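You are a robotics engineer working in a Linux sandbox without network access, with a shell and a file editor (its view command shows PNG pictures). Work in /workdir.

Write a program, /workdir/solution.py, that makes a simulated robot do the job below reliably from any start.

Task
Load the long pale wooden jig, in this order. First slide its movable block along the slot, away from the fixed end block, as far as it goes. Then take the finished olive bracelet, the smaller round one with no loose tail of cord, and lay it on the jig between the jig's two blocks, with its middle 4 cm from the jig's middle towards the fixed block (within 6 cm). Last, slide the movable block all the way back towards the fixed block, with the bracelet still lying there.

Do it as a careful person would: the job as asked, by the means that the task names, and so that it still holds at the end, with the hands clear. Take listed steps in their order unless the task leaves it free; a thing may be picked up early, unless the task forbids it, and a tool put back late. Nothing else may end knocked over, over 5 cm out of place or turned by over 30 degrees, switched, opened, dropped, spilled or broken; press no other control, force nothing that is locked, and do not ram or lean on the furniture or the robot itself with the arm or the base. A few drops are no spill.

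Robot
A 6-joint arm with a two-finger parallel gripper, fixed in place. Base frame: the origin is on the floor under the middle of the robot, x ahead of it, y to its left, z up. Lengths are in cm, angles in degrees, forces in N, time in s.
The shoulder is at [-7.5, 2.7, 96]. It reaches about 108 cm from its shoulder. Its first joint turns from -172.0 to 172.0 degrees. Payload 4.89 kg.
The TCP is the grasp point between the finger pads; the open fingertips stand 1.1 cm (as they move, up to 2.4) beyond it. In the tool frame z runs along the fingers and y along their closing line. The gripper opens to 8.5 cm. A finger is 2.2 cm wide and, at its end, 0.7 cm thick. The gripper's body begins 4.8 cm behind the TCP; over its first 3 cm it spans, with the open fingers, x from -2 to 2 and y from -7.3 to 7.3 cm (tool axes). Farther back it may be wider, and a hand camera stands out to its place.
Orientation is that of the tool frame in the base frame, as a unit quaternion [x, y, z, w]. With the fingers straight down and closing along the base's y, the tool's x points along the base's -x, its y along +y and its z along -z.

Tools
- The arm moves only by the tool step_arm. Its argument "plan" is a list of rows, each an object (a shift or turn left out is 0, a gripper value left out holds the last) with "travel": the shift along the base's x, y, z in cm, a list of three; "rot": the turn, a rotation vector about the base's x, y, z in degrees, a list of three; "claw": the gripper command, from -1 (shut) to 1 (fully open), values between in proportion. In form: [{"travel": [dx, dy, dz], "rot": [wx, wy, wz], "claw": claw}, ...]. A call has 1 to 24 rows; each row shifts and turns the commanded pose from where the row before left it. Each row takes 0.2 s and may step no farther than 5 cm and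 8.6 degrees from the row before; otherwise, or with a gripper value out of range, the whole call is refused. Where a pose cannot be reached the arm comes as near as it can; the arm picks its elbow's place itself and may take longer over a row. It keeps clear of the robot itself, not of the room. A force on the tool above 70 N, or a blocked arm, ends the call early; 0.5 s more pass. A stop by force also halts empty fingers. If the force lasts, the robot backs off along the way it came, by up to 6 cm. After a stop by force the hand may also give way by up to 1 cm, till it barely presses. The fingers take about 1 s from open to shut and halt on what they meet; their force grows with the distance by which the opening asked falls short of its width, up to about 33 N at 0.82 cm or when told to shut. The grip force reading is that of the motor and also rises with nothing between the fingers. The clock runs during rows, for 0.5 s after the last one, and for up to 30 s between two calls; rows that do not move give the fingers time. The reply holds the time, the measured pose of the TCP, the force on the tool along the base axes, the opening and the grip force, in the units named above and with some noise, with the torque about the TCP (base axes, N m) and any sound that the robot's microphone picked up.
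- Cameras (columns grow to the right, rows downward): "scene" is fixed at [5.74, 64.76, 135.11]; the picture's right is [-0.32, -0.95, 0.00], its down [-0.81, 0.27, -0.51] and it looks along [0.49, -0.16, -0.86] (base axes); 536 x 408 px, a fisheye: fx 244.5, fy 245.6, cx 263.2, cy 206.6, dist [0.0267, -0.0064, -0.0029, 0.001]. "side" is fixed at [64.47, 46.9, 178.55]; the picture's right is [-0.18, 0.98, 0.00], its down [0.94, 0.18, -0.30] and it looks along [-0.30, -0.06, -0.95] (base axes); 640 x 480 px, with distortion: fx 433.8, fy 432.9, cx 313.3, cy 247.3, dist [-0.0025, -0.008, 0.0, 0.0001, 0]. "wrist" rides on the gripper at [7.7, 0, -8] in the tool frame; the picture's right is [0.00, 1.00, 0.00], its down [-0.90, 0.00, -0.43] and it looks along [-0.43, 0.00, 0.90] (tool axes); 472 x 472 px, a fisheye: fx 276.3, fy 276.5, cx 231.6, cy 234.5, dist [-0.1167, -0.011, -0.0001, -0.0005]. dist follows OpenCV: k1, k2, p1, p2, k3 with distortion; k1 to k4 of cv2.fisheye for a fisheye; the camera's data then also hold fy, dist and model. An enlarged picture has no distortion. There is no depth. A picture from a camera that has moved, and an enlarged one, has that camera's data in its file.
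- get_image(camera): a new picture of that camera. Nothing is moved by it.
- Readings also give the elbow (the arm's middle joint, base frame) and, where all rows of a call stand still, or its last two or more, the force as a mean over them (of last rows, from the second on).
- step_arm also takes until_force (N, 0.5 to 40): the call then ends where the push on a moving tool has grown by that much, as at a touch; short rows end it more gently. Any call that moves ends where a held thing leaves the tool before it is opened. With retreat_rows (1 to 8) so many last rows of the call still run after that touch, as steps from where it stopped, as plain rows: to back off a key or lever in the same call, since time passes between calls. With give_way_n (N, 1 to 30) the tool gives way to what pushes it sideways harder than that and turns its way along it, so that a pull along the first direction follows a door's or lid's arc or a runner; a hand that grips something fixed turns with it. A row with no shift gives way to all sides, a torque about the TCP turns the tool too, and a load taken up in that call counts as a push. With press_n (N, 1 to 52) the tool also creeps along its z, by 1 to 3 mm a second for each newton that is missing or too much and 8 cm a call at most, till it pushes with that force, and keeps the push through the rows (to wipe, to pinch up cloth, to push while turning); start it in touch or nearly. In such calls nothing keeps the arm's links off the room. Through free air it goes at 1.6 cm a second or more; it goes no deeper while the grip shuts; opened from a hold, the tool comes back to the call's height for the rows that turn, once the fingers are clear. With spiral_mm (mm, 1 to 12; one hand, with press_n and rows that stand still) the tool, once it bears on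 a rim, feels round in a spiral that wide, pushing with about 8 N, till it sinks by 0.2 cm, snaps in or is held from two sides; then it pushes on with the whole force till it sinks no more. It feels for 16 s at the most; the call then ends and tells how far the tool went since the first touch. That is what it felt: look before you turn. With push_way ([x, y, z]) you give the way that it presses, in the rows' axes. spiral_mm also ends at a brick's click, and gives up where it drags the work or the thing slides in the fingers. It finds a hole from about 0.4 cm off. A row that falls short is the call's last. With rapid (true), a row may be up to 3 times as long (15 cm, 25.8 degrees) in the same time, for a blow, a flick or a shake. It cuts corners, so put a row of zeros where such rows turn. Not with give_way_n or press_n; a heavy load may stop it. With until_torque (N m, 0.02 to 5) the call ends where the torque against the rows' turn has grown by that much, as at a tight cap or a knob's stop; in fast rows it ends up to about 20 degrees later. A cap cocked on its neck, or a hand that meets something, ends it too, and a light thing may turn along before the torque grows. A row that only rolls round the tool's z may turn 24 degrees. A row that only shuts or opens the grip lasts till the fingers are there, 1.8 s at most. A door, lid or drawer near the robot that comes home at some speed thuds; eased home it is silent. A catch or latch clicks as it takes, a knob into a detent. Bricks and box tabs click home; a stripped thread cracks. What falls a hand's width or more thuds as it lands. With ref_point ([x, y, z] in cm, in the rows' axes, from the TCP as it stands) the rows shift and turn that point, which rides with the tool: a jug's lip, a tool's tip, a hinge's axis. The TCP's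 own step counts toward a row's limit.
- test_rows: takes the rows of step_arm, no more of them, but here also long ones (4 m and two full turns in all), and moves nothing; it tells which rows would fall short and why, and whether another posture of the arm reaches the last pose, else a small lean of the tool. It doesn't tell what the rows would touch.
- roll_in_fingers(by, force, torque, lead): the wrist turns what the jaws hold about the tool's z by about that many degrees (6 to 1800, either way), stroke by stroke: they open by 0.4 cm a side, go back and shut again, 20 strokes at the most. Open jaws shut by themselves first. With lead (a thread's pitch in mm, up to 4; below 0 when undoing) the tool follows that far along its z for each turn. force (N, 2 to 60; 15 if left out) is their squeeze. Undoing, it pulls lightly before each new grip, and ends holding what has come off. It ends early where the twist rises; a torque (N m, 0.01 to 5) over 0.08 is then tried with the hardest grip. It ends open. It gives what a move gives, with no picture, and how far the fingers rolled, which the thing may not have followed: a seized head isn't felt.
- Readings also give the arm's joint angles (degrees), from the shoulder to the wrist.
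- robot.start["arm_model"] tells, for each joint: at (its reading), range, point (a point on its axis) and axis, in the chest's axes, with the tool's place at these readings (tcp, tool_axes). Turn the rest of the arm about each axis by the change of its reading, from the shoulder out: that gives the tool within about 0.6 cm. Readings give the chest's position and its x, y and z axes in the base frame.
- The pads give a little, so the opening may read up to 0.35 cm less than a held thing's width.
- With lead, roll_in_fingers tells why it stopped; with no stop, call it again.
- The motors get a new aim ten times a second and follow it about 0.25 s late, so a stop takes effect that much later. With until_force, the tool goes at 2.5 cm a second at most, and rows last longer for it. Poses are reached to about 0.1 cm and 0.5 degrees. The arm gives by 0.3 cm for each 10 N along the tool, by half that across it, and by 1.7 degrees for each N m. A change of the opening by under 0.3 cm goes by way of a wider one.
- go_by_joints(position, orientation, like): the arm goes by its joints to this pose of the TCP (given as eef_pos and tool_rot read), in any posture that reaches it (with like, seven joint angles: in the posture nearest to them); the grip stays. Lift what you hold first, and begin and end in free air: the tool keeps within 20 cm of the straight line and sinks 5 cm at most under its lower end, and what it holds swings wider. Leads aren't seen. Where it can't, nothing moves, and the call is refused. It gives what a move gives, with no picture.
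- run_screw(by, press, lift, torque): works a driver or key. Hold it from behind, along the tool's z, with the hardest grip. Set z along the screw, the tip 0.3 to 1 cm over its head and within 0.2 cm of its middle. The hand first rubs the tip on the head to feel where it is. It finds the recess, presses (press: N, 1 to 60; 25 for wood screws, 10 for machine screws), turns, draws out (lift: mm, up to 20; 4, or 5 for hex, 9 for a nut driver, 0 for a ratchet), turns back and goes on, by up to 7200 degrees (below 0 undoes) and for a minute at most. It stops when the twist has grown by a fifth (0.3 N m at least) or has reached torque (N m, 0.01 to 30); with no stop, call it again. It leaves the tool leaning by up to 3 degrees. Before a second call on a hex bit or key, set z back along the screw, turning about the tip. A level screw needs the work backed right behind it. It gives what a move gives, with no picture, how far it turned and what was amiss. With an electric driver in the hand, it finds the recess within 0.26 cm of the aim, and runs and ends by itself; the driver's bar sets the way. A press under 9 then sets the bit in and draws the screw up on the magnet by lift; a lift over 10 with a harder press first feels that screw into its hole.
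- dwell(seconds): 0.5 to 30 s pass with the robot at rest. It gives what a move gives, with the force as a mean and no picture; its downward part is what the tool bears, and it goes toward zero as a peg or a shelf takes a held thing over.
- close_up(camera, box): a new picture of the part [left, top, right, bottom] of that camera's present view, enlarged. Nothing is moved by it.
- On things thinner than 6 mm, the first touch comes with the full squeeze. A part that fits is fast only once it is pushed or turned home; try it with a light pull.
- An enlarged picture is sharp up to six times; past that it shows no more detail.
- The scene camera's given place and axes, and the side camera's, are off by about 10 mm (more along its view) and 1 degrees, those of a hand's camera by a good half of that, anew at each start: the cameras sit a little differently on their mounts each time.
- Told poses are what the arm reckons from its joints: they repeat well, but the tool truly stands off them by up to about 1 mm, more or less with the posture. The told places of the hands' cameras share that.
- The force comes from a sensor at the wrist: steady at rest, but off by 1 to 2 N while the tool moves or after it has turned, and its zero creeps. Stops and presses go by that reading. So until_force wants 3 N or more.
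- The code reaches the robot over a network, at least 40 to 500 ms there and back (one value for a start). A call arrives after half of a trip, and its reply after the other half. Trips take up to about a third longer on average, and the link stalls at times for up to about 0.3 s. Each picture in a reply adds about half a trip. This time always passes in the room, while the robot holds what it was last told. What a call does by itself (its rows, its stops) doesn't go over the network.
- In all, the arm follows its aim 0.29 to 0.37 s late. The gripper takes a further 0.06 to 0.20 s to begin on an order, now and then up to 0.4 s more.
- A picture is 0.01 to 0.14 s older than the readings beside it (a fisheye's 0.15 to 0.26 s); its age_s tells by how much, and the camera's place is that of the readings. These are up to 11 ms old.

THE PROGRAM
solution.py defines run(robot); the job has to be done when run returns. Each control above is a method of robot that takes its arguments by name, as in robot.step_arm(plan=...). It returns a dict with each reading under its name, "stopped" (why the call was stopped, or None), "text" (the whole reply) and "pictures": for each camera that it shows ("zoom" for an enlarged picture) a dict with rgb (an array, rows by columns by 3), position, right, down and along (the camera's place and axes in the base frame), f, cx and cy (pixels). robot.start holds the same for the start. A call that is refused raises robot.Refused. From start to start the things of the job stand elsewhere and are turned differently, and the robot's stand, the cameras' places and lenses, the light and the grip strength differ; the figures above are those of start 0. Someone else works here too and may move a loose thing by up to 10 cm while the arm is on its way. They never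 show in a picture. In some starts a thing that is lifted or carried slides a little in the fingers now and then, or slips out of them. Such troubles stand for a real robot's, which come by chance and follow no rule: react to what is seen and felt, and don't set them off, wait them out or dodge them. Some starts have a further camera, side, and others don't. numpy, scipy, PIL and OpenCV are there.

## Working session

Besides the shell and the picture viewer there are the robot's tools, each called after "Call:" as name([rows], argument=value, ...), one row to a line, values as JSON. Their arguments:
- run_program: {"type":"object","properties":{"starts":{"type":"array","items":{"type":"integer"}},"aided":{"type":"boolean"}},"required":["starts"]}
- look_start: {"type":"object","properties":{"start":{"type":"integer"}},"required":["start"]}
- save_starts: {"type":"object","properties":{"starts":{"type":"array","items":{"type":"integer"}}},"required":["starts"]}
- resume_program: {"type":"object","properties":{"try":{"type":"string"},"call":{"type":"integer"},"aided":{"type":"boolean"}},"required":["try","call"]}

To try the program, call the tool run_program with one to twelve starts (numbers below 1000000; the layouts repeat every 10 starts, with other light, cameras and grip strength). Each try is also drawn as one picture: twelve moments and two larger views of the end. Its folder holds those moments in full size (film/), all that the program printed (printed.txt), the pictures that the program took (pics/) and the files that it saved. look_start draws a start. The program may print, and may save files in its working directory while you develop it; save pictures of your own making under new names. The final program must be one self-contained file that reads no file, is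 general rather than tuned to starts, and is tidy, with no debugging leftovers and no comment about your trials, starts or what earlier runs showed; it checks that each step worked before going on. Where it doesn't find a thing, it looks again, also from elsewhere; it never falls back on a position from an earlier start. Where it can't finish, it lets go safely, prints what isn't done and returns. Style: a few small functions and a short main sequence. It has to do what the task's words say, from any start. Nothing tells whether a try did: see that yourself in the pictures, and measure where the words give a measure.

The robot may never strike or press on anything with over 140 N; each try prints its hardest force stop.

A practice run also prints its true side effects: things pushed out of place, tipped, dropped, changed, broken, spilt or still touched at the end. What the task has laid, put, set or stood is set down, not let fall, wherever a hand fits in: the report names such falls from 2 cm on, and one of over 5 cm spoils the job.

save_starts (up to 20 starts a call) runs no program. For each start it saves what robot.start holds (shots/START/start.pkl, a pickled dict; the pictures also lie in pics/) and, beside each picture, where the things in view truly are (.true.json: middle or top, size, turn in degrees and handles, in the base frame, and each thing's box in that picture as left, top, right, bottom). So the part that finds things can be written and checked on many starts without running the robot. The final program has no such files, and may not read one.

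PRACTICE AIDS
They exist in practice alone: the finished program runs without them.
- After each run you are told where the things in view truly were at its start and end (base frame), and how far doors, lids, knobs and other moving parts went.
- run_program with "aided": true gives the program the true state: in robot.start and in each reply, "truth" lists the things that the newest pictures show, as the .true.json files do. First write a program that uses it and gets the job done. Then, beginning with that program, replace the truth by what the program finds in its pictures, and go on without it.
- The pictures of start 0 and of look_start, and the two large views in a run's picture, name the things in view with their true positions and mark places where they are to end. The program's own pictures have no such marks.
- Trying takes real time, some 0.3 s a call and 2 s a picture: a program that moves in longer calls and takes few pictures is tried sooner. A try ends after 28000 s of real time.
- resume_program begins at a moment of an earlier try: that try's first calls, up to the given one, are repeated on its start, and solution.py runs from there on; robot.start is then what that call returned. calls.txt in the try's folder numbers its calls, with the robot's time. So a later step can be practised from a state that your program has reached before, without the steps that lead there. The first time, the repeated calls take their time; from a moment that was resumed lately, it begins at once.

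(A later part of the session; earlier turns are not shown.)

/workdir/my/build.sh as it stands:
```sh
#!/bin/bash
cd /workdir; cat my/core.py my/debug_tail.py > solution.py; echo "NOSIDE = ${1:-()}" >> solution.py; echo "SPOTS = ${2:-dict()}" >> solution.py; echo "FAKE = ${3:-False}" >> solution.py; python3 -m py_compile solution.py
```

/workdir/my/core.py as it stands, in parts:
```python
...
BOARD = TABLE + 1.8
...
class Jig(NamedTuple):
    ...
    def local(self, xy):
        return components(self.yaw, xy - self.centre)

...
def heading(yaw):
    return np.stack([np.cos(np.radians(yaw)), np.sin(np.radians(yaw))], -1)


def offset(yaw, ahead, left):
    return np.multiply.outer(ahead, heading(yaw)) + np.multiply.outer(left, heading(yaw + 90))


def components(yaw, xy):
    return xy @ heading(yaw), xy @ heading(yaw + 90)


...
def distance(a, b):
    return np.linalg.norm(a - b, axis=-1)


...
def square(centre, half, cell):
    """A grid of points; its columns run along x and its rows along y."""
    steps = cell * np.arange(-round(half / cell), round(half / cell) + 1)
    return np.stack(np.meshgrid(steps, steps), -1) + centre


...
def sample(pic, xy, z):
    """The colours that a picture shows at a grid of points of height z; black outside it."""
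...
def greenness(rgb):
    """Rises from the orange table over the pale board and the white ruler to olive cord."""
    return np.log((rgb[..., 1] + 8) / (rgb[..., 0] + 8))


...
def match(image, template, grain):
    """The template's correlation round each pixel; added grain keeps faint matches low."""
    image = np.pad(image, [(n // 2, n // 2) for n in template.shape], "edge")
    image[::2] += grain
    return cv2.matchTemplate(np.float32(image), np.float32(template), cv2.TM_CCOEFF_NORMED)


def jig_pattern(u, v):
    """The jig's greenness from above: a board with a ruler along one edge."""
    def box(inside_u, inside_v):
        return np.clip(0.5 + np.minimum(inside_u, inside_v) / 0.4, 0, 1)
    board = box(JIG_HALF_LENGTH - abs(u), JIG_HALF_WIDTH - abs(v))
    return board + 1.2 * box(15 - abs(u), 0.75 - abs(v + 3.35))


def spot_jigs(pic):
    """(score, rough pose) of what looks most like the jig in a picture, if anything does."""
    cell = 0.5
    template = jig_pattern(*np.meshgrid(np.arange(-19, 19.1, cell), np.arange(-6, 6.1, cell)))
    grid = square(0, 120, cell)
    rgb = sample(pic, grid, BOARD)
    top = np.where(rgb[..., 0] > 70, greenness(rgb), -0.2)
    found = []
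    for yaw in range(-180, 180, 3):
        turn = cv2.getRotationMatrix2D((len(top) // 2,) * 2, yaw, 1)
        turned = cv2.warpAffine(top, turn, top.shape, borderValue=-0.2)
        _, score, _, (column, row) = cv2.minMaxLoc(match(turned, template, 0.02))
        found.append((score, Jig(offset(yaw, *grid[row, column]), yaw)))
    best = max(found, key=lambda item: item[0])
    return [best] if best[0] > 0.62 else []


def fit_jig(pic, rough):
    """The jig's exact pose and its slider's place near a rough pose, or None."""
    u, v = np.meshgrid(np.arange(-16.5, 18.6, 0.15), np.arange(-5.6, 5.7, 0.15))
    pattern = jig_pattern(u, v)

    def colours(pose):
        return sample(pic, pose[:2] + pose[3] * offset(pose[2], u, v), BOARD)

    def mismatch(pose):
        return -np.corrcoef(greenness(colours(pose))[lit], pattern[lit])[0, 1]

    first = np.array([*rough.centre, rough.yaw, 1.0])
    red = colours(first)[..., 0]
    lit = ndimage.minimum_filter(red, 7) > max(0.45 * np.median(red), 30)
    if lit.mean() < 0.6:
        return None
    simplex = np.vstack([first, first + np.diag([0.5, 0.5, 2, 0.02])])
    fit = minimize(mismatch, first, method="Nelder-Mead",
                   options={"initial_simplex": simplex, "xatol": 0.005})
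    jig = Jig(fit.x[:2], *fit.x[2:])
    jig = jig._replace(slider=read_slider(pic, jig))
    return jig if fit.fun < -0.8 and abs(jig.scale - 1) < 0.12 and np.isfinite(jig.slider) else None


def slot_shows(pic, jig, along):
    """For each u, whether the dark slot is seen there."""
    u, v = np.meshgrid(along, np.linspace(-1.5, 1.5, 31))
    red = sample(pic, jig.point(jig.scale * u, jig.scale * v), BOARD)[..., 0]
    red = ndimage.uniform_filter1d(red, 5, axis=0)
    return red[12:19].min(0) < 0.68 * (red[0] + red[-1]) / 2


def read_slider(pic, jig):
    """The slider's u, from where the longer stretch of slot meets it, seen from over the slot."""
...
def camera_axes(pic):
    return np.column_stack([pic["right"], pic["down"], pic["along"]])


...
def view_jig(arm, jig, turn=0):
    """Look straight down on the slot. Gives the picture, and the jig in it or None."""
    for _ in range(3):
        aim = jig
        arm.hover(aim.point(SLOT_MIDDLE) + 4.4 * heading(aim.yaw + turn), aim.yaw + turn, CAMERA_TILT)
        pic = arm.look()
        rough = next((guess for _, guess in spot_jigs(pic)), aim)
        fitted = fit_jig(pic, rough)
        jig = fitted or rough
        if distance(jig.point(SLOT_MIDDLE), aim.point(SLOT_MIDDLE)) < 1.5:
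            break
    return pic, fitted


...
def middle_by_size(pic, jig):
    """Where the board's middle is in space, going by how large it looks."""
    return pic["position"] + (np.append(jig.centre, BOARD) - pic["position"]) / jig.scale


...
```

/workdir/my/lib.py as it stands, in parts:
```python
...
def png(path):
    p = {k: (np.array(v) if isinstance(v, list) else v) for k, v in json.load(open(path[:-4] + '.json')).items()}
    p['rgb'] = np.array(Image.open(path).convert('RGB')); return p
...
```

Call:
run_program(starts=[50,51,52,53,54,55,56,57,58,59], aided=true)

```text
start 50: the program ran to its end; ended at 169 s after 103 calls; force stops 0; side effects: none; picture: runs/015_start50/film.png
truly, at the start (base frame, cm): jig slider middle [24.7, 55.9, 78.3], slid to 4.0 (shut 0.0, open 8.0); finished olive bracelet middle [68.7, 42.4, 75.9], turned 53.0 degrees; bracelet jig middle [20.5, 60.1, 78.4], turned -45.0 degrees; cracked phone middle [54.9, 21.6, 75.4], turned -47.0 degrees; bracelet tail middle [59.2, 26.0, 75.2]; olive bracelet with the bare white core middle [70.5, 20.6, 76.0], turned -45.0 degrees; olive spool middle [79.9, 25.8, 81.8], turned -45.0 degrees; cord offcut middle [55.8, 41.3, 75.2]; cord offcut middle [58.8, 43.6, 75.2]
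truly, at the end (base frame, cm): jig slider middle [21.9, 48.3, 78.3], slid to 4.0 (shut 0.0, open 8.0); finished olive bracelet middle [68.7, 42.4, 75.9], turned 53.0 degrees; bracelet jig middle [17.5, 52.3, 78.4], turned -42.0 degrees; yellow lighter middle [35.9, 43.7, 75.6], turned -132.0 degrees; lighter button middle [37.8, 46.8, 75.5], slid to -0.0 (shut 0.0, open 0.4); length of olive paracord middle [37.4, 63.9, 75.2]; length of olive paracord middle [36.8, 66.1, 75.2]; length of olive paracord middle [37.7, 72.5, 75.2]; cord offcut middle [55.8, 41.3, 75.2]; cord offcut middle [58.8, 43.6, 75.2]; length of olive paracord middle [38.4, 80.0, 75.2]; cracked phone middle [54.9, 21.6, 75.4], turned -47.0 degrees; length of olive paracord middle [52.4, 75.6, 75.2]; bracelet tail middle [59.2, 26.0, 75.2]
truly, parts that move: jig slider slides from 0 (shut) to 80 (open) mm: 40 at the start, 40 to 40 on the way, 40 at the end; lighter button slides from 0 (shut) to 4 (open) mm: -0 at the start, -0 to -0 on the way, -0 at the end
Not done: sliding the block open, laying the bracelet, sliding the block back (the jig was not found).
{'push_slider': 1, 'pick_ring': None, 'carry_ring': None, 'view_jig': 17}

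start 51: the program ran to its end; ended at 130 s after 86 calls; force stops 0; side effects: none; picture: runs/015_start51/film.png
truly, at the start (base frame, cm): jig slider middle [24.7, 62.9, 78.3], slid to 4.0 (shut 0.0, open 8.0); finished olive bracelet middle [72.1, 47.5, 75.9], turned -176.0 degrees; bracelet jig middle [20.5, 67.2, 78.4], turned -45.0 degrees; cracked phone middle [54.9, 28.7, 75.4], turned -47.0 degrees; bracelet tail middle [59.3, 33.0, 75.2]; yellow lighter middle [35.9, 50.8, 75.6], turned -132.0 degrees; lighter button middle [37.8, 53.9, 75.5], slid to -0.0 (shut 0.0, open 0.4); cord offcut middle [55.9, 48.4, 75.2]; olive bracelet with the bare white core middle [70.5, 27.7, 76.0], turned -45.0 degrees; cord offcut middle [58.8, 50.7, 75.2]
truly, at the end (base frame, cm): jig slider middle [22.2, 65.9, 78.3], slid to -0.0 (shut 0.0, open 8.0); finished olive bracelet middle [16.9, 71.2, 77.7], turned -94.0 degrees; bracelet jig middle [20.7, 67.3, 78.4], turned -45.0 degrees; lighter button middle [37.8, 53.9, 75.5], slid to -0.0 (shut 0.0, open 0.4); yellow lighter middle [35.9, 50.8, 75.6], turned -132.0 degrees; length of olive paracord middle [37.4, 70.9, 75.2]; length of olive paracord middle [36.8, 73.2, 75.2]; length of olive paracord middle [37.8, 79.6, 75.2]; length of olive paracord middle [38.5, 87.0, 75.2]; cord offcut middle [55.9, 48.4, 75.2]; cord offcut middle [58.8, 50.7, 75.2]; length of olive paracord middle [52.4, 82.7, 75.2]; length of olive paracord middle [52.2, 87.9, 75.4]; length of olive paracord middle [54.1, 86.9, 75.3]; length of olive paracord middle [52.7, 89.8, 75.4]; length of olive paracord middle [52.7, 89.7, 75.4]
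truly, parts that move: jig slider slides from 0 (shut) to 80 (open) mm: 40 at the start, -0 to 80 on the way, -0 at the end; lighter button slides from 0 (shut) to 4 (open) mm: -0 at the start, -0 to -0 on the way, -0 at the end; phone side key slides from 0 (shut) to 2 (open) mm: -0 at the start, -0 to -0 on the way, -0 at the end; counter add key slides from 0 (shut) to 2 (open) mm: -0 at the start, -0 to -0 on the way, -0 at the end
Done: the bracelet lies on the jig and the block is slid back.
{'push_slider': 2, 'pick_ring': 1, 'carry_ring': 1, 'view_jig': 9}

start 52: the program ran to its end; ended at 164 s after 89 calls; force stops 0; side effects: none; picture: runs/015_start52/film.png
truly, at the start (base frame, cm): jig slider middle [24.7, 62.9, 78.3], slid to 4.0 (shut 0.0, open 8.0); finished olive bracelet middle [71.9, 51.9, 75.9], turned -84.0 degrees; bracelet jig middle [20.5, 67.2, 78.4], turned -45.0 degrees
truly, at the end (base frame, cm): jig slider middle [21.9, 65.7, 78.3], slid to -0.0 (shut 0.0, open 8.0); finished olive bracelet middle [17.2, 70.3, 77.7], turned 7.0 degrees; bracelet jig middle [20.5, 67.2, 78.4], turned -45.0 degrees; lighter button middle [37.8, 53.9, 75.5], slid to -0.0 (shut 0.0, open 0.4); yellow lighter middle [35.9, 50.8, 75.6], turned -132.0 degrees; length of olive paracord middle [37.4, 70.9, 75.2]; length of olive paracord middle [36.8, 73.2, 75.2]; length of olive paracord middle [37.8, 79.6, 75.2]; length of olive paracord middle [38.5, 87.0, 75.2]; cord offcut middle [55.9, 48.4, 75.2]; cord offcut middle [58.8, 50.7, 75.2]; length of olive paracord middle [52.4, 82.7, 75.2]; length of olive paracord middle [52.2, 87.9, 75.4]; length of olive paracord middle [54.1, 86.9, 75.3]; length of olive paracord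 middle [52.7, 89.8, 75.4]; length of olive paracord middle [52.7, 89.7, 75.4]
truly, parts that move: jig slider slides from 0 (shut) to 80 (open) mm: 40 at the start, -0 to 80 on the way, -0 at the end; lighter button slides from 0 (shut) to 4 (open) mm: -0 at the start, -0 to -0 on the way, -0 at the end; phone side key slides from 0 (shut) to 2 (open) mm: -0 at the start, -0 to -0 on the way, -0 at the end; counter add key slides from 0 (shut) to 2 (open) mm: -0 at the start, -0 to -0 on the way, -0 at the end; counter clear key slides from 0 (shut) to 2 (open) mm: -0 at the start, -0 to -0 on the way, -0 at the end
Done: the bracelet lies on the jig and the block is slid back.
{'push_slider': 2, 'pick_ring': 1, 'carry_ring': 1, 'view_jig': 9}

start 53: the program ran to its end; ended at 136 s after 89 calls; force stops 0; side effects: none; picture: runs/015_start53/film.png
truly, at the start (base frame, cm): jig slider middle [24.7, 62.9, 78.3], slid to 4.0 (shut 0.0, open 8.0); finished olive bracelet middle [76.4, 47.5, 75.9], turned 144.0 degrees; bracelet jig middle [20.5, 67.2, 78.4], turned -45.0 degrees; cracked phone middle [54.9, 28.7, 75.4], turned -47.0 degrees; bracelet tail middle [59.3, 33.0, 75.2]; olive bracelet with the bare white core middle [70.5, 27.7, 76.0], turned -45.0 degrees; olive spool middle [79.9, 32.8, 81.8], turned -45.0 degrees; cord offcut middle [55.9, 48.4, 75.2]; cord offcut middle [58.8, 50.7, 75.2]; yellow lighter middle [35.9, 50.8, 75.6], turned -132.0 degrees
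truly, at the end (base frame, cm): jig slider middle [22.1, 65.7, 78.3], slid to -0.0 (shut 0.0, open 8.0); finished olive bracelet middle [17.3, 70.6, 77.7], turned -126.0 degrees; bracelet jig middle [20.7, 67.1, 78.4], turned -45.0 degrees; lighter button middle [37.8, 53.9, 75.5], slid to -0.0 (shut 0.0, open 0.4); yellow lighter middle [35.9, 50.8, 75.6], turned -132.0 degrees; length of olive paracord middle [37.4, 70.9, 75.2]; length of olive paracord middle [36.8, 73.2, 75.2]; length of olive paracord middle [37.8, 79.6, 75.2]; length of olive paracord middle [38.5, 87.0, 75.2]; cord offcut middle [55.9, 48.4, 75.2]; cord offcut middle [58.8, 50.7, 75.2]; length of olive paracord middle [52.4, 82.7, 75.2]; length of olive paracord middle [52.2, 87.9, 75.4]; length of olive paracord middle [54.1, 86.9, 75.3]; length of olive paracord middle [52.7, 89.8, 75.4]; length of olive paracord middle [52.7, 89.7, 75.4]
truly, parts that move: jig slider slides from 0 (shut) to 80 (open) mm: 40 at the start, -0 to 80 on the way, -0 at the end; lighter button slides from 0 (shut) to 4 (open) mm: -0 at the start, -0 to -0 on the way, -0 at the end; phone side key slides from 0 (shut) to 2 (open) mm: -0 at the start, -0 to -0 on the way, -0 at the end; counter add key slides from 0 (shut) to 2 (open) mm: -0 at the start, -0 to -0 on the way, -0 at the end; counter clear key slides from 0 (shut) to 2 (open) mm: -0 at the start, -0 to -0 on the way, -0 at the end
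Done: the bracelet lies on the jig and the block is slid back.
{'push_slider': 2, 'pick_ring': 1, 'carry_ring': 1, 'view_jig': 9}

start 54: the program ran to its end; ended at 142 s after 86 calls; force stops 0; side effects: none; picture: runs/015_start54/film.png
truly, at the start (base frame, cm): jig slider middle [14.6, 71.9, 78.3], slid to 4.0 (shut 0.0, open 8.0); finished olive bracelet middle [66.0, 58.9, 75.9], turned -31.0 degrees; bracelet jig middle [10.5, 76.3, 78.4], turned -47.0 degrees; yellow lighter middle [35.9, 50.8, 75.6], turned -132.0 degrees
truly, at the end (base frame, cm): jig slider middle [11.9, 75.1, 78.3], slid to 0.0 (shut 0.0, open 8.0); finished olive bracelet middle [7.5, 80.2, 77.7], turned 59.0 degrees; bracelet jig middle [10.6, 76.6, 78.4], turned -47.0 degrees; length of olive paracord middle [36.8, 73.2, 75.2]; length of olive paracord middle [37.4, 70.9, 75.2]; length of olive paracord middle [37.8, 79.6, 75.2]; yellow lighter middle [35.9, 50.8, 75.6], turned -132.0 degrees; length of olive paracord middle [38.5, 87.0, 75.2]; black buckle tongue middle [18.0, 98.3, 75.4], turned 25.0 degrees; black buckle middle [17.3, 99.8, 75.4], turned 25.0 degrees; length of olive paracord middle [52.4, 82.7, 75.2]; counter add key middle [7.2, 106.8, 78.7], slid to -0.0 (shut 0.0, open 0.2); length of olive paracord middle [52.2, 87.9, 75.4]; length of olive paracord middle [54.1, 86.9, 75.3]; length of olive paracord middle [52.7, 89.8, 75.4]; length of olive paracord middle [52.7, 89.7, 75.4]
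truly, parts that move: jig slider slides from 0 (shut) to 80 (open) mm: 40 at the start, -0 to 80 on the way, 0 at the end; counter add key slides from 0 (shut) to 2 (open) mm: -0 at the start, -0 to -0 on the way, -0 at the end; counter clear key slides from 0 (shut) to 2 (open) mm: -0 at the start, -0 to -0 on the way, -0 at the end; lighter button slides from 0 (shut) to 4 (open) mm: -0 at the start, -0 to -0 on the way, -0 at the end; black buckle left prong turns from 0 (shut) to 11 (open) degrees: -0 at the start, -0 to -0 on the way, -0 at the end
Done: the bracelet lies on the jig and the block is slid back.
{'push_slider': 2, 'pick_ring': 1, 'carry_ring': 1, 'view_jig': 9}

start 55: the program ran to its end; ended at 126 s after 89 calls; force stops 0; side effects: none; picture: runs/015_start55/film.png
truly, at the start (base frame, cm): jig slider middle [28.3, 59.4, 78.3], slid to 4.0 (shut 0.0, open 8.0); finished olive bracelet middle [70.3, 57.6, 75.9], turned -26.0 degrees; bracelet jig middle [24.0, 63.6, 78.4], turned -45.0 degrees; yellow lighter middle [39.4, 47.2, 75.6], turned -132.0 degrees
truly, at the end (base frame, cm): jig slider middle [25.5, 62.5, 78.3], slid to -0.0 (shut 0.0, open 8.0); finished olive bracelet middle [20.9, 67.2, 77.7], turned 49.0 degrees; bracelet jig middle [24.1, 63.9, 78.4], turned -45.0 degrees; lighter button middle [41.3, 50.4, 75.5], slid to -0.0 (shut 0.0, open 0.4); yellow lighter middle [39.4, 47.2, 75.6], turned -132.0 degrees; length of olive paracord middle [41.0, 67.4, 75.2]; length of olive paracord middle [40.4, 69.6, 75.2]; length of olive paracord middle [41.3, 76.0, 75.2]; length of olive paracord middle [42.0, 83.5, 75.2]; cord offcut middle [59.4, 44.9, 75.2]; cord offcut middle [62.3, 47.1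, 75.2]; length of olive paracord middle [56.0, 79.2, 75.2]; length of olive paracord middle [55.7, 84.3, 75.4]; length of olive paracord middle [57.6, 83.3, 75.3]; length of olive paracord middle [56.2, 86.3, 75.4]; length of olive paracord middle [56.2, 86.2, 75.4]
truly, parts that move: jig slider slides from 0 (shut) to 80 (open) mm: 40 at the start, -0 to 80 on the way, -0 at the end; lighter button slides from 0 (shut) to 4 (open) mm: -0 at the start, -0 to -0 on the way, -0 at the end; phone side key slides from 0 (shut) to 2 (open) mm: -0 at the start, -0 to -0 on the way, -0 at the end; counter add key slides from 0 (shut) to 2 (open) mm: -0 at the start, -0 to -0 on the way, -0 at the end; counter clear key slides from 0 (shut) to 2 (open) mm: -0 at the start, -0 to -0 on the way, -0 at the end
Done: the bracelet lies on the jig and the block is slid back.
{'push_slider': 2, 'pick_ring': 1, 'carry_ring': 1, 'view_jig': 9}

start 56: the program ran to its end; ended at 149 s after 86 calls; force stops 0; side effects: none; picture: runs/015_start56/film.png
truly, at the start (base frame, cm): jig slider middle [24.7, 70.0, 78.3], slid to 4.0 (shut 0.0, open 8.0); finished olive bracelet middle [68.0, 62.3, 75.9], turned -114.0 degrees; bracelet jig middle [20.5, 74.2, 78.4], turned -45.0 degrees; yellow lighter middle [35.9, 57.9, 75.6], turned -132.0 degrees
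truly, at the end (base frame, cm): jig slider middle [22.3, 72.9, 78.3], slid to 0.0 (shut 0.0, open 8.0); finished olive bracelet middle [17.5, 78.3, 77.7], turned -104.0 degrees; bracelet jig middle [20.9, 74.3, 78.4], turned -45.0 degrees; lighter button middle [37.8, 61.0, 75.5], slid to -0.0 (shut 0.0, open 0.4); yellow lighter middle [35.9, 57.9, 75.6], turned -132.0 degrees; length of olive paracord middle [37.4, 78.0, 75.2]; length of olive paracord middle [36.8, 80.2, 75.2]; length of olive paracord middle [37.8, 86.6, 75.2]; length of olive paracord middle [38.5, 94.1, 75.2]; cord offcut middle [55.9, 55.5, 75.2]; cord offcut middle [58.8, 57.8, 75.2]; length of olive paracord middle [52.4, 89.8, 75.2]; length of olive paracord middle [52.2, 94.9, 75.4]; length of olive paracord middle [54.1, 93.9, 75.3]; length of olive paracord middle [52.7, 96.9, 75.4]; length of olive paracord middle [52.7, 96.8, 75.4]
truly, parts that move: jig slider slides from 0 (shut) to 80 (open) mm: 40 at the start, -0 to 80 on the way, 0 at the end; lighter button slides from 0 (shut) to 4 (open) mm: -0 at the start, -0 to -0 on the way, -0 at the end; phone side key slides from 0 (shut) to 2 (open) mm: -0 at the start, -0 to -0 on the way, -0 at the end; counter add key slides from 0 (shut) to 2 (open) mm: -0 at the start, -0 to -0 on the way, -0 at the end; counter clear key slides from 0 (shut) to 2 (open) mm: -0 at the start, -0 to -0 on the way, -0 at the end
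Done: the bracelet lies on the jig and the block is slid back.
{'push_slider': 2, 'pick_ring': 1, 'carry_ring': 1, 'view_jig': 9}

start 57: the program ran to its end; ended at 183 s after 112 calls; force stops 0; side effects: none; picture: runs/015_start57/film.png
truly, at the start (base frame, cm): jig slider middle [21.2, 59.4, 78.3], slid to 4.0 (shut 0.0, open 8.0); finished olive bracelet middle [70.4, 45.0, 75.9], turned 9.0 degrees; bracelet jig middle [16.9, 63.6, 78.4], turned -45.0 degrees; lighter button middle [34.2, 50.4, 75.5], slid to -0.0 (shut 0.0, open 0.4); yellow lighter middle [32.3, 47.3, 75.6], turned -132.0 degrees; cord offcut middle [52.3, 44.9, 75.2]; cord offcut middle [55.2, 47.2, 75.2]; length of olive paracord middle [33.9, 67.4, 75.2]; length of olive paracord middle [33.3, 69.6, 75.2]; bracelet tail middle [55.7, 29.5, 75.2]; cracked phone middle [51.3, 25.2, 75.4], turned -47.0 degrees; length of olive paracord middle [34.2, 76.0, 75.2]
truly, at the end (base frame, cm): jig slider middle [15.0, 54.9, 78.3], slid to 4.0 (shut 0.0, open 8.0); finished olive bracelet middle [70.4, 45.0, 75.9], turned 9.0 degrees; bracelet jig middle [10.6, 58.9, 78.4], turned -42.0 degrees; yellow lighter middle [32.3, 47.3, 75.6], turned -132.0 degrees; cracked phone middle [51.3, 25.2, 75.4], turned -47.0 degrees; lighter button middle [34.2, 50.4, 75.5], slid to -0.0 (shut 0.0, open 0.4); bracelet tail middle [55.7, 29.5, 75.2]; cord offcut middle [52.3, 44.9, 75.2]; cord offcut middle [55.2, 47.2, 75.2]; olive bracelet with the bare white core middle [66.9, 24.2, 76.0], turned -45.0 degrees; length of olive paracord middle [33.9, 67.4, 75.2]
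truly, parts that move: jig slider slides from 0 (shut) to 80 (open) mm: 40 at the start, 40 to 40 on the way, 40 at the end; lighter button slides from 0 (shut) to 4 (open) mm: -0 at the start, -0 to -0 on the way, -0 at the end
Not done: sliding the block open, laying the bracelet, sliding the block back (the jig was not found).
{'push_slider': 1, 'pick_ring': None, 'carry_ring': None, 'view_jig': 15}

start 58: the program ran to its end; ended at 124 s after 86 calls; force stops 0; side effects: none; picture: runs/015_start58/film.png
truly, at the start (base frame, cm): jig slider middle [24.7, 62.9, 78.3], slid to 4.0 (shut 0.0, open 8.0); finished olive bracelet middle [68.0, 45.6, 75.9], turned 42.0 degrees; bracelet jig middle [20.5, 67.2, 78.4], turned -45.0 degrees; yellow lighter middle [35.9, 50.8, 75.6], turned -132.0 degrees; lighter button middle [37.8, 53.9, 75.5], slid to -0.0 (shut 0.0, open 0.4); cracked phone middle [54.9, 28.7, 75.4], turned -47.0 degrees; bracelet tail middle [59.3, 33.0, 75.2]; cord offcut middle [55.9, 48.4, 75.2]
truly, at the end (base frame, cm): jig slider middle [22.0, 65.8, 78.3], slid to -0.0 (shut 0.0, open 8.0); finished olive bracelet middle [17.6, 70.9, 77.7], turned 138.0 degrees; bracelet jig middle [20.5, 67.2, 78.4], turned -45.0 degrees; lighter button middle [37.8, 53.9, 75.5], slid to -0.0 (shut 0.0, open 0.4); yellow lighter middle [35.9, 50.8, 75.6], turned -132.0 degrees; length of olive paracord middle [37.4, 70.9, 75.2]; length of olive paracord middle [36.8, 73.2, 75.2]; length of olive paracord middle [37.8, 79.6, 75.2]; length of olive paracord middle [38.5, 87.0, 75.2]; cord offcut middle [55.9, 48.4, 75.2]; cord offcut middle [58.8, 50.7, 75.2]; length of olive paracord middle [52.4, 82.7, 75.2]; length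 of olive paracord middle [52.2, 87.9, 75.4]; length of olive paracord middle [54.1, 86.9, 75.3]; length of olive paracord middle [52.7, 89.8, 75.4]; length of olive paracord middle [52.7, 89.7, 75.4]
truly, parts that move: jig slider slides from 0 (shut) to 80 (open) mm: 40 at the start, -0 to 80 on the way, -0 at the end; lighter button slides from 0 (shut) to 4 (open) mm: -0 at the start, -0 to -0 on the way, -0 at the end; phone side key slides from 0 (shut) to 2 (open) mm: -0 at the start, -0 to -0 on the way, -0 at the end
Done: the bracelet lies on the jig and the block is slid back.
{'push_slider': 2, 'pick_ring': 1, 'carry_ring': 1, 'view_jig': 9}

start 59: the program ran to its end; ended at 130 s after 86 calls; force stops 0; side effects: none; picture: runs/015_start59/film.png
truly, at the start (base frame, cm): jig slider middle [24.7, 62.9, 78.3], slid to 4.0 (shut 0.0, open 8.0); finished olive bracelet middle [71.3, 46.9, 75.9], turned -38.0 degrees; bracelet jig middle [20.5, 67.2, 78.4], turned -45.0 degrees; cracked phone middle [54.9, 28.7, 75.4], turned -47.0 degrees; bracelet tail middle [59.3, 33.0, 75.2]; olive bracelet with the bare white core middle [70.5, 27.7, 76.0], turned -45.0 degrees; olive spool middle [79.9, 32.8, 81.8], turned -45.0 degrees; cord offcut middle [55.9, 48.4, 75.2]; cord offcut middle [58.8, 50.7, 75.2]; yellow lighter middle [35.9, 50.8, 75.6], turned -132.0 degrees; lighter button middle [37.8, 53.9, 75.5], slid to -0.0 (shut 0.0, open 0.4)
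truly, at the end (base frame, cm): jig slider middle [22.0, 65.8, 78.3], slid to 0.0 (shut 0.0, open 8.0); finished olive bracelet middle [17.3, 70.8, 77.7], turned 63.0 degrees; bracelet jig middle [20.6, 67.2, 78.4], turned -45.0 degrees; lighter button middle [37.8, 53.9, 75.5], slid to -0.0 (shut 0.0, open 0.4); yellow lighter middle [35.9, 50.8, 75.6], turned -132.0 degrees; length of olive paracord middle [37.4, 70.9, 75.2]; length of olive paracord middle [36.8, 73.2, 75.2]; length of olive paracord middle [37.8, 79.6, 75.2]; length of olive paracord middle [38.5, 87.0, 75.2]; cord offcut middle [55.9, 48.4, 75.2]; cord offcut middle [58.8, 50.7, 75.2]; length of olive paracord middle [52.4, 82.7, 75.2]; length of olive paracord middle [52.2, 87.9, 75.4]; length of olive paracord middle [54.1, 86.9, 75.3]; length of olive paracord middle [52.7, 89.8, 75.4]; length of olive paracord middle [52.7, 89.7, 75.4]
truly, parts that move: jig slider slides from 0 (shut) to 80 (open) mm: 40 at the start, -0 to 80 on the way, 0 at the end; lighter button slides from 0 (shut) to 4 (open) mm: -0 at the start, -0 to -0 on the way, -0 at the end; phone side key slides from 0 (shut) to 2 (open) mm: -0 at the start, -0 to -0 on the way, -0 at the end; counter add key slides from 0 (shut) to 2 (open) mm: -0 at the start, -0 to -0 on the way, -0 at the end; counter clear key slides from 0 (shut) to 2 (open) mm: -0 at the start, -0 to -0 on the way, -0 at the end
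Done: the bracelet lies on the jig and the block is slid back.
{'push_slider': 2, 'pick_ring': 1, 'carry_ring': 1, 'view_jig': 9}
```

```bash
cd /workdir && for d in runs/015_*; do echo "== $d"; sed -e 's/TRUE bracelet.*finished/ /' $d/log.txt | grep -E "choose|pick_ring|carry_ring|reach|False|None$" | grep -v "let_go\|push_slider" | cut -c1-230; done
```

```text
== runs/015_start50
jig_stayed -> False     [68.7, 42.4, 75.9] 53.0/0
   step 15 t 152.7 [-6.37, 36.99, 92.95] j6 99.1 F [0.5, 0.7, -1.7] w 8.52 0.1  {'out of reach, approached as far as the arm can': "row 9 (row 9: the arm would meet the robot's body; short by 1.6 cm and 1.0 degrees)"}
   step 24 t 156.0 [-6.44, 37.05, 93.03] j6 98.6 F [0.5, 1.0, -1.8] w 8.52 0.0  {'out of reach, approached as far as the arm can': "row 1 (row 1: the arm would meet the robot's body; short by 1.6 cm and 6.0 degrees)"}
== runs/015_start51
choose_pinch -> ([68.26 49.41], 55.54)     [72.1, 47.5, 75.9] -176.0/0
pick_ring -> (0.23, -4.31)     [72.2, 47.7, 75.9] -173.0/0
carry_ring -> True     [17.1, 70.9, 81.2] -94.0/4
== runs/015_start52
choose_pinch -> ([68.85 55.5 ], 39.27)     [71.9, 51.9, 75.9] -84.0/0
pick_ring -> (0.05, -4.83)     [71.5, 51.9, 75.9] -88.0/0
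carry_ring -> True     [17.4, 70.0, 81.7] 7.0/0
== runs/015_start53
choose_pinch -> ([72.8  50.45], 34.8)     [76.4, 47.5, 75.9] 144.0/0
pick_ring -> (0.71, -4.58)     [75.9, 47.1, 75.9] 137.0/0
carry_ring -> True     [17.5, 70.4, 81.6] -125.0/3
== runs/015_start54
choose_pinch -> ([62.5  62.19], 44.82)     [66.0, 58.9, 75.9] -31.0/0
pick_ring -> (0.51, -4.6)     [65.9, 59.2, 75.9] -29.0/0
carry_ring -> True     [7.7, 79.9, 81.5] 61.0/1
== runs/015_start55
choose_pinch -> ([66.07 59.7 ], 60.52)     [70.3, 57.6, 75.9] -26.0/0
pick_ring -> (0.48, -4.67)     [70.2, 57.5, 75.9] -26.0/0
carry_ring -> True     [21.2, 66.9, 81.7] 49.0/1
== runs/015_start56
choose_pinch -> ([64.57 59.37], 121.63)     [68.0, 62.3, 75.9] -114.0/0
pick_ring -> (0.65, -4.35)     [68.2, 62.1, 75.9] -117.0/0
carry_ring -> True     [17.5, 77.9, 81.8] -104.0/1
== runs/015_start57
jig_stayed -> False     [70.4, 45.0, 75.9] 9.0/0
   step 24 t 165.8 [25.17, 16.48, 97.22] j6 -109.9 F [2.5, 2.3, -0.2] w 8.53 0.0  {'out of reach, approached as far as the arm can': "row 6 (row 6: the arm would meet the robot's body; short by 2.0 cm and 1.0 degrees)"}
   step 1 t 166.7 [25.1, 16.54, 97.21] j6 -109.7 F [2.6, 2.0, 0.4] w 8.53 0.0  {'out of reach, approached as far as the arm can': "row 1 (row 1: the arm would meet the robot's body; short by 3.8 cm and 1.0 degrees)"}
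   step 22 t 177.4 [17.82, 14.36, 92.95] j6 -40.1 F [2.0, 2.3, -1.1] w 8.53 0.1  {'out of reach, approached as far as the arm can': "row 9 (row 9: the arm would meet the robot's body; short by 0.5 cm and 1.0 degrees)"}
== runs/015_start58
choose_pinch -> ([65.53 49.85], 36.95)     [68.0, 45.6, 75.9] 42.0/0
pick_ring -> (-0.63, -4.55)     [67.8, 45.6, 75.9] 41.0/0
carry_ring -> True     [17.8, 70.7, 81.7] 138.0/0
== runs/015_start59
choose_pinch -> ([68.29 50.46], 38.18)     [71.3, 46.9, 75.9] -38.0/0
pick_ring -> (0.32, -4.56)     [71.5, 47.1, 75.9] -35.0/0
carry_ring -> True     [17.6, 70.5, 81.5] 63.0/0
```

```bash
cd /workdir && cat > my/l50.py <<'E'
import sys, glob; sys.path.insert(0,'my')
from lib import *
import core as C
from PIL import Image
ims=[]
for d in ('015_start50','015_start57'):
    fs=sorted(glob.glob(f'runs/{d}/pics/*wrist.png'))
    for f in fs[7:12]:
        p=png(f); g=C.spot_jigs(p)
        print(f[-30:], np.round(p['position'],1), [(round(s,2), j.centre.round(1), j.yaw) for s,j in g])
    ims.append(png(fs[9])['rgb'])
Image.fromarray(np.hstack(ims)).save('my/l50.png')
E
python3 my/l50.py
```

```text
015_start50/pics/027_wrist.png [19.4 61.4 92.8] [(0.69, array([  61.1, -109.7]), -78)]
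015_start50/pics/032_wrist.png [ 25.4  55.3 103.4] []
015_start50/pics/034_wrist.png [ 25.4  55.3 103.5] []
015_start50/pics/041_wrist.png [ 44.3 -23.  103.3] []
015_start50/pics/044_wrist.png [ 44.3 -23.  103.3] []
015_start57/pics/027_wrist.png [15.7 64.9 92.7] [(0.7, array([94.3, 70.3]), 162)]
015_start57/pics/032_wrist.png [ 21.7  58.8 103.5] []
015_start57/pics/034_wrist.png [ 21.7  58.8 103.5] []
015_start57/pics/038_wrist.png [ 21.7  58.8 103.5] []
015_start57/pics/044_wrist.png [ 24.   55.6 119.8] []
```

View /workdir/my/l50.png

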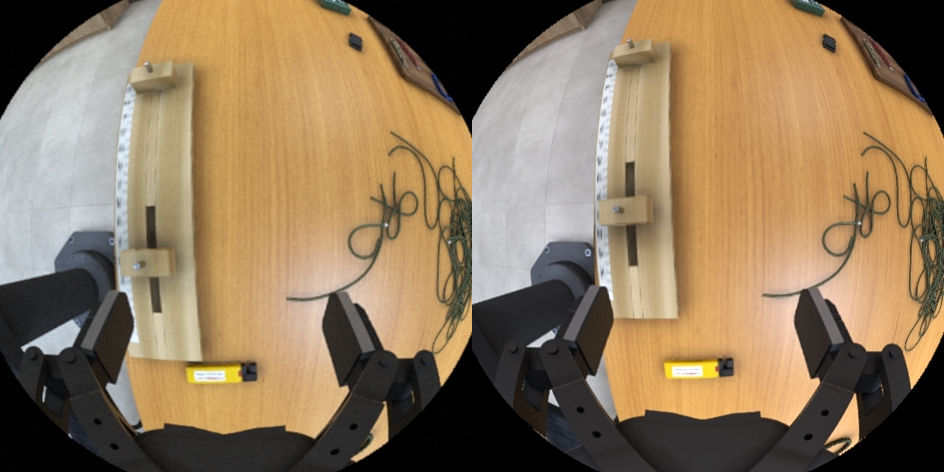

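```bash
cd /workdir && cat > my/spot3.py <<'E'
import sys, glob, json; sys.path.insert(0,'my')
import numpy as np, cv2
from lib import *
from core import *
from multiprocessing import Pool
def spot(pic, truth):
    cell=0.5
    u,v=np.meshgrid(np.arange(-19, 19.1, cell), np.arange(-6, 6.1, cell))
    T = jig_pattern(u,v)
    grid = square(0, 120, cell); rgb = sample(pic, grid, BOARD)
    top=np.where(rgb[...,0]>70,greenness(rgb),-0.2)
    def part(img,lo,hi,hu):
        t=jig_pattern(*np.meshgrid(np.arange(-hu,hu+.1,cell),np.arange(lo,hi+.1,cell)))
        return np.roll(match(img,t,0.02),-round((lo+hi)/2/cell),0)
    res=np.zeros((3,2))
    for yaw in range(-180,180,3):
        turn = cv2.getRotationMatrix2D((len(top) // 2,) * 2, yaw, 1)
        t = cv2.warpAffine(top, turn, top.shape, borderValue=-0.2)
        for k,m in enumerate((part(t,-6,6,19),part(t,-4,6,19),np.minimum(part(t,-2,6,19),part(t,-4,0,16.5)))):
            _, score, _, (column, row) = cv2.minMaxLoc(m)
            ok=abs(yaw+45)<25 and np.linalg.norm(offset(yaw,*grid[row,column])-truth)<12
            res[k,int(not ok)]=max(res[k,int(not ok)],score)
    return res
def one(a):
    return a[0],a[1],spot(png(a[1]),np.array(a[2]))
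if __name__=='__main__':
    cv2.setNumThreads(1)
    J={0:(20.5,60.1),4:(10.5,76.3),5:(24,63.6),6:(20.5,74.2),7:(17,63.6)}
    jobs=[]
    for d in sorted(glob.glob('runs/011_*')+glob.glob('runs/015_*')):
        t=J.get(int(d[-1]),(20.5,67.2))
        for c in ('scene','side','wrist'):
            jobs+=[(c,f,t) for f in glob.glob(d+f'/pics/000_{c}.png')]
        if d[-2:] not in('50','57'): jobs.append(('end',sorted(glob.glob(d+'/pics/*wrist.png'))[-1],t))
    for d,t in (('015_start50',(17.5,52.3)),('015_start57',(10.6,58.9))):
        jobs+=[('edge',f,t) for f in sorted(glob.glob(f'runs/{d}/pics/0[34]*.png'))[1:8]]
    R={}
    for c,f,r in Pool().imap(one,jobs):
        R.setdefault(c,[]).append(r)
        if c=='edge': print(f[-24:],r.round(2).tolist())
    for c in ('scene','side','wrist','end'):
        r=np.array(R[c])
        for k in range(3): print(c,k,'true',np.percentile(r[:,k,0],[0,10,25,50]).round(2),'false',np.percentile(r[:,k,1],[50,90,100]).round(2),'wins',(r[:,k,0]>r[:,k,1]).sum(),len(r))
E
time OMP_NUM_THREADS=1 python3 my/spot3.py
```

```text
art50/pics/034_wrist.png [[0.53, 0.52], [0.85, 0.67], [0.71, 0.47]]
art50/pics/035_scene.png [[0.0, 0.64], [0.85, 0.72], [0.75, 0.52]]
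tart50/pics/036_side.png [[0.0, 0.56], [0.6, 0.74], [0.54, 0.47]]
art50/pics/041_wrist.png [[0.0, 0.61], [0.0, 0.62], [0.0, 0.44]]
art50/pics/044_wrist.png [[0.0, 0.61], [0.0, 0.62], [0.0, 0.44]]
art50/pics/045_scene.png [[0.58, 0.58], [0.91, 0.74], [0.87, 0.57]]
tart50/pics/046_side.png [[0.72, 0.68], [0.92, 0.74], [0.86, 0.49]]
art57/pics/034_wrist.png [[0.52, 0.52], [0.91, 0.67], [0.87, 0.46]]
art57/pics/035_scene.png [[0.53, 0.61], [0.87, 0.74], [0.8, 0.55]]
tart57/pics/036_side.png [[0.0, 0.59], [0.78, 0.72], [0.66, 0.45]]
art57/pics/038_wrist.png [[0.51, 0.52], [0.91, 0.67], [0.87, 0.46]]
art57/pics/039_scene.png [[0.53, 0.62], [0.87, 0.74], [0.8, 0.57]]
tart57/pics/040_side.png [[0.0, 0.59], [0.78, 0.72], [0.66, 0.45]]
art57/pics/044_wrist.png [[0.56, 0.6], [0.95, 0.78], [0.94, 0.79]]
scene 0 true [0.81 0.85 0.86 0.92] false [0.74 0.77 0.78] wins 20 20
scene 1 true [0.79 0.85 0.89 0.94] false [0.73 0.77 0.78] wins 20 20
scene 2 true [0.63 0.76 0.83 0.88] false [0.57 0.64 0.65] wins 20 20
side 0 true [0.51 0.9  0.91 0.92] false [0.76 0.77 0.77] wins 19 20
side 1 true [0.66 0.92 0.93 0.94] false [0.73 0.76 0.8 ] wins 19 20
side 2 true [0.5  0.85 0.86 0.88] false [0.47 0.53 0.66] wins 20 20
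wrist 0 true [0.   0.   0.73 0.81] false [0.64 0.69 0.71] wins 17 20
wrist 1 true [0.   0.   0.   0.83] false [0.74 0.8  0.82] wins 13 20
wrist 2 true [0.   0.   0.6  0.72] false [0.51 0.59 0.62] wins 17 20
end 0 true [0.75 0.81 0.84 0.85] false [0.69 0.71 0.72] wins 18 18
end 1 true [0.74 0.82 0.83 0.85] false [0.68 0.69 0.7 ] wins 18 18
end 2 true [0.61 0.65 0.71 0.73] false [0.47 0.49 0.56] wins 18 18
real	1m51.258s
user	3m38.548s
sys	0m0.764s
```

```bash
cd /workdir && python3 - <<'E'
s = open('my/core.py').read()
old = s[s.index("def spot_jigs("):s.index("def fit_jig(")]
new = '''def spot_jigs(pic):
    """(score, rough pose) of what looks most like the jig in a picture, if anything does."""
    def match_strip(image, half_length, v_from, v_to):
        along, across = np.arange(-half_length, half_length + 0.1, cell), np.arange(v_from, v_to + 0.1, cell)
        score = match(image, jig_pattern(*np.meshgrid(along, across)), 0.02)
        return np.roll(score, -round(across.mean() / cell), 0)

    cell = 0.5
    grid = square(0, 120, cell)
    rgb = ndimage.grey_closing(sample(pic, grid, BOARD), size=(5, 5, 1))  # Without slot and cords.
    top = np.where(rgb[..., 0] > 70, greenness(rgb), -0.2)
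    found = []
    for yaw in range(-180, 180, 3):
        turn = cv2.getRotationMatrix2D((len(top) // 2,) * 2, yaw, 1)
        turned = cv2.warpAffine(top, turn, top.shape, borderValue=-0.2)
        board, ruler = match_strip(turned, 19, -2, 6), match_strip(turned, 16.5, -4, 0)
        _, score, _, (column, row) = cv2.minMaxLoc(np.minimum(board, ruler))
        found.append((score, Jig(offset(yaw, *grid[row, column]), yaw)))
    best = max(found, key=lambda item: item[0])
    return [best] if best[0] > 0.6 else []


'''
s = s.replace(old,new)
s = s.replace("np.arange(-5.6, 5.7, 0.15))", "np.arange(-3.7, 5.7, 0.15))")
s = s.replace('''    """The jig's greenness from above: a board with a ruler along one edge."""''','''    """The jig's greenness from above, up to the ruler's edge, past which may be table or floor."""''')
s = s.replace("        fitted = fit_jig(pic, rough)\n","        fitted = fit_jig(pic, rough) or fit_jig(pic, aim)\n")
open('my/core.py','w').write(s)
t=open('my/spot3.py').read()
t=t.replace("rgb = sample(pic, grid, BOARD)","rgb = ndimage.grey_closing(sample(pic, grid, BOARD),size=(5,5,1))").replace("(part(t,-6,6,19),part(t,-4,6,19),np.minimum(part(t,-2,6,19),part(t,-4,0,16.5)))","(np.minimum(part(t,-2,6,19),part(t,-4,0,16.5)),)").replace("np.zeros((3,2))","np.zeros((1,2))").replace("range(3)","range(1)")
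open('my/spot4.py','w').write(t)
E
OMP_NUM_THREADS=1 python3 my/spot4.py
cat > my/fit2.py <<'E'
import sys, glob; sys.path.insert(0,'my')
import numpy as np
from lib import *
import core as C, core_v3 as O
from multiprocessing import Pool
J={0:(20.5,60.1),4:(10.5,76.3),5:(24.03,63.64),6:(20.5,74.25),7:(16.97,63.64)}
def one(d):
    t=np.array(J.get(int(d[-1]),(20.5,67.18)))
    down=[p for p in (png(f) for f in sorted(glob.glob(d+'/pics/0[012]*wrist.png'))) if p['along'][2]<-0.99]
    k=next(i for i,p in enumerate(down) if abs(p['right']@down[0]['right'])<0.5)
    out=[]
    for M in (C,O):
        views=[(p,M.fit_jig(p,M.spot_jigs(p)[0][1])) for p in down[k-1:k+2]]
        terms=np.vstack([np.hstack([M.camera_axes(p),-np.eye(3,2)]) for p,_ in views])
        m=np.hstack([[0,0,M.BOARD]-M.middle_by_size(p,s) for p,s in views])
        x=np.linalg.lstsq(terms,m,rcond=None)[0]
        out.append([*M.components(-45,x[3:]-t),views[0][1].yaw+(47.3 if d[-1]=='4' else 45),*x[:3],abs(terms@x-m).max()])
    return out
if __name__=='__main__':
    import cv2; cv2.setNumThreads(1); np.set_printoptions(precision=2,suppress=True)
    r=np.array(Pool().map(one,sorted(glob.glob('runs/011_*')+glob.glob('runs/015_*'))))
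    for k in (0,1): print('mean',r[:,k].mean(0),'std',r[:,k].std(0),'max',abs(r[:,k]).max(0))
    print('diff',(r[:,0]-r[:,1]).mean(0),(r[:,0]-r[:,1]).std(0))
E
OMP_NUM_THREADS=1 python3 my/fit2.py
```

```text
art50/pics/034_wrist.png [[0.75, 0.49]]
art50/pics/035_scene.png [[0.71, 0.58]]
tart50/pics/036_side.png [[0.52, 0.48]]
art50/pics/041_wrist.png [[0.0, 0.43]]
art50/pics/044_wrist.png [[0.0, 0.43]]
art50/pics/045_scene.png [[0.78, 0.56]]
tart50/pics/046_side.png [[0.82, 0.51]]
art57/pics/034_wrist.png [[0.83, 0.49]]
art57/pics/035_scene.png [[0.76, 0.59]]
tart57/pics/036_side.png [[0.59, 0.49]]
art57/pics/038_wrist.png [[0.83, 0.49]]
art57/pics/039_scene.png [[0.78, 0.58]]
tart57/pics/040_side.png [[0.59, 0.48]]
art57/pics/044_wrist.png [[0.9, 0.75]]
scene 0 true [0.6  0.71 0.76 0.78] false [0.54 0.64 0.66] wins 20 20
side 0 true [0.5  0.76 0.77 0.79] false [0.51 0.55 0.67] wins 19 20
wrist 0 true [0.   0.   0.53 0.69] false [0.5  0.58 0.62] wins 15 20
end 0 true [0.56 0.6  0.65 0.69] false [0.48 0.51 0.53] wins 18 18
mean [-0.    0.04 -0.01 -0.13  0.16  0.04  0.05] std [0.05 0.07 0.28 0.33 0.36 0.58 0.03] max [0.12 0.18 0.6  0.76 1.   1.04 0.13]
mean [ 0.03  0.06 -0.19 -0.13  0.16 -0.01  0.04] std [0.05 0.07 0.29 0.33 0.36 0.58 0.02] max [0.16 0.2  0.56 0.76 1.01 1.06 0.09]
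diff [-0.03 -0.02  0.18 -0.   -0.    0.05  0.01] [0.01 0.01 0.05 0.01 0.01 0.02 0.03]
```

```bash
cd /workdir && python3 - <<'E'
s = open('my/core.py').read()
s = s.replace("    rgb = ndimage.grey_closing(sample(pic, grid, BOARD), size=(5, 5, 1))  # Without slot and cords.\n","    rgb = sample(pic, grid, BOARD)\n")
s = s.replace("if best[0] > 0.6 else","if best[0] > 0.55 else")
s = s.replace("""        along, across = np.arange(-half_length, half_length + 0.1, cell), np.arange(v_from, v_to + 0.1, cell)
""","""        along = np.arange(-half_length, half_length + 0.1, cell)
        across = np.arange(v_from, v_to + 0.1, cell)
""")
open('my/core.py','w').write(s)
E
my/build.sh; sed -n 21,24p runs/015_start50/calls.txt; sed -n 21,24p runs/015_start57/calls.txt
cat > my/fit3.py <<'E'
import sys, glob; sys.path.insert(0,'my')
import numpy as np
from lib import *
import core as C
m=C.minimize; L=[]
def mm(*a,**k):
    r=m(*a,**k); L.append(r.fun); return r
C.minimize=mm
good=[]
for d in sorted(glob.glob('runs/011_*')+glob.glob('runs/008_*')):
    p=png(sorted(glob.glob(d+'/pics/*wrist.png'))[-1]); j=C.fit_jig(p,C.spot_jigs(p)[0][1]); good.append(L[-1])
print('with ring',np.round(sorted(good),2))
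rng=np.random.default_rng(0); bad=[]
for f in ('015_start50/pics/034','015_start57/pics/034','011_start746/pics/052','015_start51/pics/020'):
    p=png(glob.glob('runs/'+f[:-1]+'*_wrist.png')[0]); j=C.fit_jig(p,C.spot_jigs(p)[0][1]); print(f,j and j.centre.round(1),round(L[-1],2))
    for _ in range(40):
        k=C.fit_jig(p,j._replace(centre=j.centre+rng.uniform(2,10)*C.heading(rng.uniform(0,360))))
        if k and C.distance(k.centre,j.centre)>0.5: bad.append((np.round(j.local(k.centre),1),round(L[-1],2)))
print('wrong fits accepted',bad)
E
python3 my/fit3.py
```

```text
21 31.7 s step_arm
22 32.9 s dwell
23 33.1 s get_image
24 34.6 s step_arm
21 27.5 s step_arm
22 28.6 s dwell
23 28.7 s get_image
24 30.0 s step_arm
with ring [-0.96 -0.95 -0.95 -0.95 -0.94 -0.94 -0.94 -0.94 -0.94 -0.94 -0.94 -0.93
 -0.93 -0.93 -0.93 -0.92 -0.92 -0.9 ]
015_start50/pics/034 [17.2 52.3] -0.9
015_start57/pics/034 [10.8 58.9] -0.94
011_start746/pics/052 [16.7 77.9] -0.95
015_start51/pics/020 [20.4 67.7] -0.94
wrong fits accepted [(array([ 1.6, -0.1]), np.float64(-0.83))]
numpy/lib/_function_base_impl.py:3065: RuntimeWarning: invalid value encountered in divide
  c /= stddev[:, None]
numpy/lib/_function_base_impl.py:3066: RuntimeWarning: invalid value encountered in divide
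  c /= stddev[None, :]
```

```bash
cd /workdir && python3 - <<'E'
s = open('my/core.py').read()
old = s[s.index("    jig = Jig(fit.x[:2], *fit.x[2:])"):s.index("def slot_shows")]
new = '''    jig = Jig(fit.x[:2], *fit.x[2:])
    slider = read_slider(pic, jig) if fit.fun < -0.84 and abs(jig.scale - 1) < 0.12 else np.nan
    return jig._replace(slider=slider) if np.isfinite(slider) else None


'''
open('my/core.py','w').write(s.replace(old,new))
E
my/build.sh
```

```text
(no output)
```

Call:
resume_program(try="015_start50", call=24)

```text
start 50: the program ran to its end; ended at 187 s after 93 calls; force stops 0; side effects: none; picture: runs/016_start50/film.png
truly, at the start (base frame, cm): jig slider middle [24.7, 55.9, 78.3], slid to 4.0 (shut 0.0, open 8.0); finished olive bracelet middle [68.7, 42.4, 75.9], turned 53.0 degrees; bracelet jig middle [20.5, 60.1, 78.4], turned -45.0 degrees; cracked phone middle [54.9, 21.6, 75.4], turned -47.0 degrees; bracelet tail middle [59.2, 26.0, 75.2]; olive bracelet with the bare white core middle [70.5, 20.6, 76.0], turned -45.0 degrees; olive spool middle [79.9, 25.8, 81.8], turned -45.0 degrees; cord offcut middle [55.8, 41.3, 75.2]; cord offcut middle [58.8, 43.6, 75.2]
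truly, at the end (base frame, cm): jig slider middle [18.9, 51.5, 78.3], slid to -0.0 (shut 0.0, open 8.0); finished olive bracelet middle [13.8, 56.6, 77.7], turned 157.0 degrees; bracelet jig middle [17.4, 52.8, 78.4], turned -42.0 degrees; yellow lighter middle [35.9, 43.7, 75.6], turned -132.0 degrees; lighter button middle [37.8, 46.8, 75.5], slid to -0.0 (shut 0.0, open 0.4); length of olive paracord middle [37.4, 63.9, 75.2]; length of olive paracord middle [36.8, 66.1, 75.2]; length of olive paracord middle [37.7, 72.5, 75.2]; cord offcut middle [55.8, 41.3, 75.2]; cord offcut middle [58.8, 43.6, 75.2]; length of olive paracord middle [38.4, 80.0, 75.2]; cracked phone middle [54.9, 21.6, 75.4], turned -47.0 degrees; bracelet tail middle [59.2, 26.0, 75.2]; length of olive paracord middle [52.4, 75.6, 75.2]
truly, parts that move: jig slider slides from 0 (shut) to 80 (open) mm: 40 at the start, -0 to 80 on the way, -0 at the end; lighter button slides from 0 (shut) to 4 (open) mm: -0 at the start, -0 to -0 on the way, -0 at the end; counter add key slides from 0 (shut) to 2 (open) mm: -0 at the start, -0 to -0 on the way, -0 at the end; counter clear key slides from 0 (shut) to 2 (open) mm: -0 at the start, -0 to -0 on the way, -0 at the end; phone side key slides from 0 (shut) to 2 (open) mm: -0 at the start, -0 to -0 on the way, -0 at the end
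Done: the bracelet lies on the jig and the block is slid back.
{'push_slider': 2, 'pick_ring': 1, 'carry_ring': 1, 'view_jig': 9}
```

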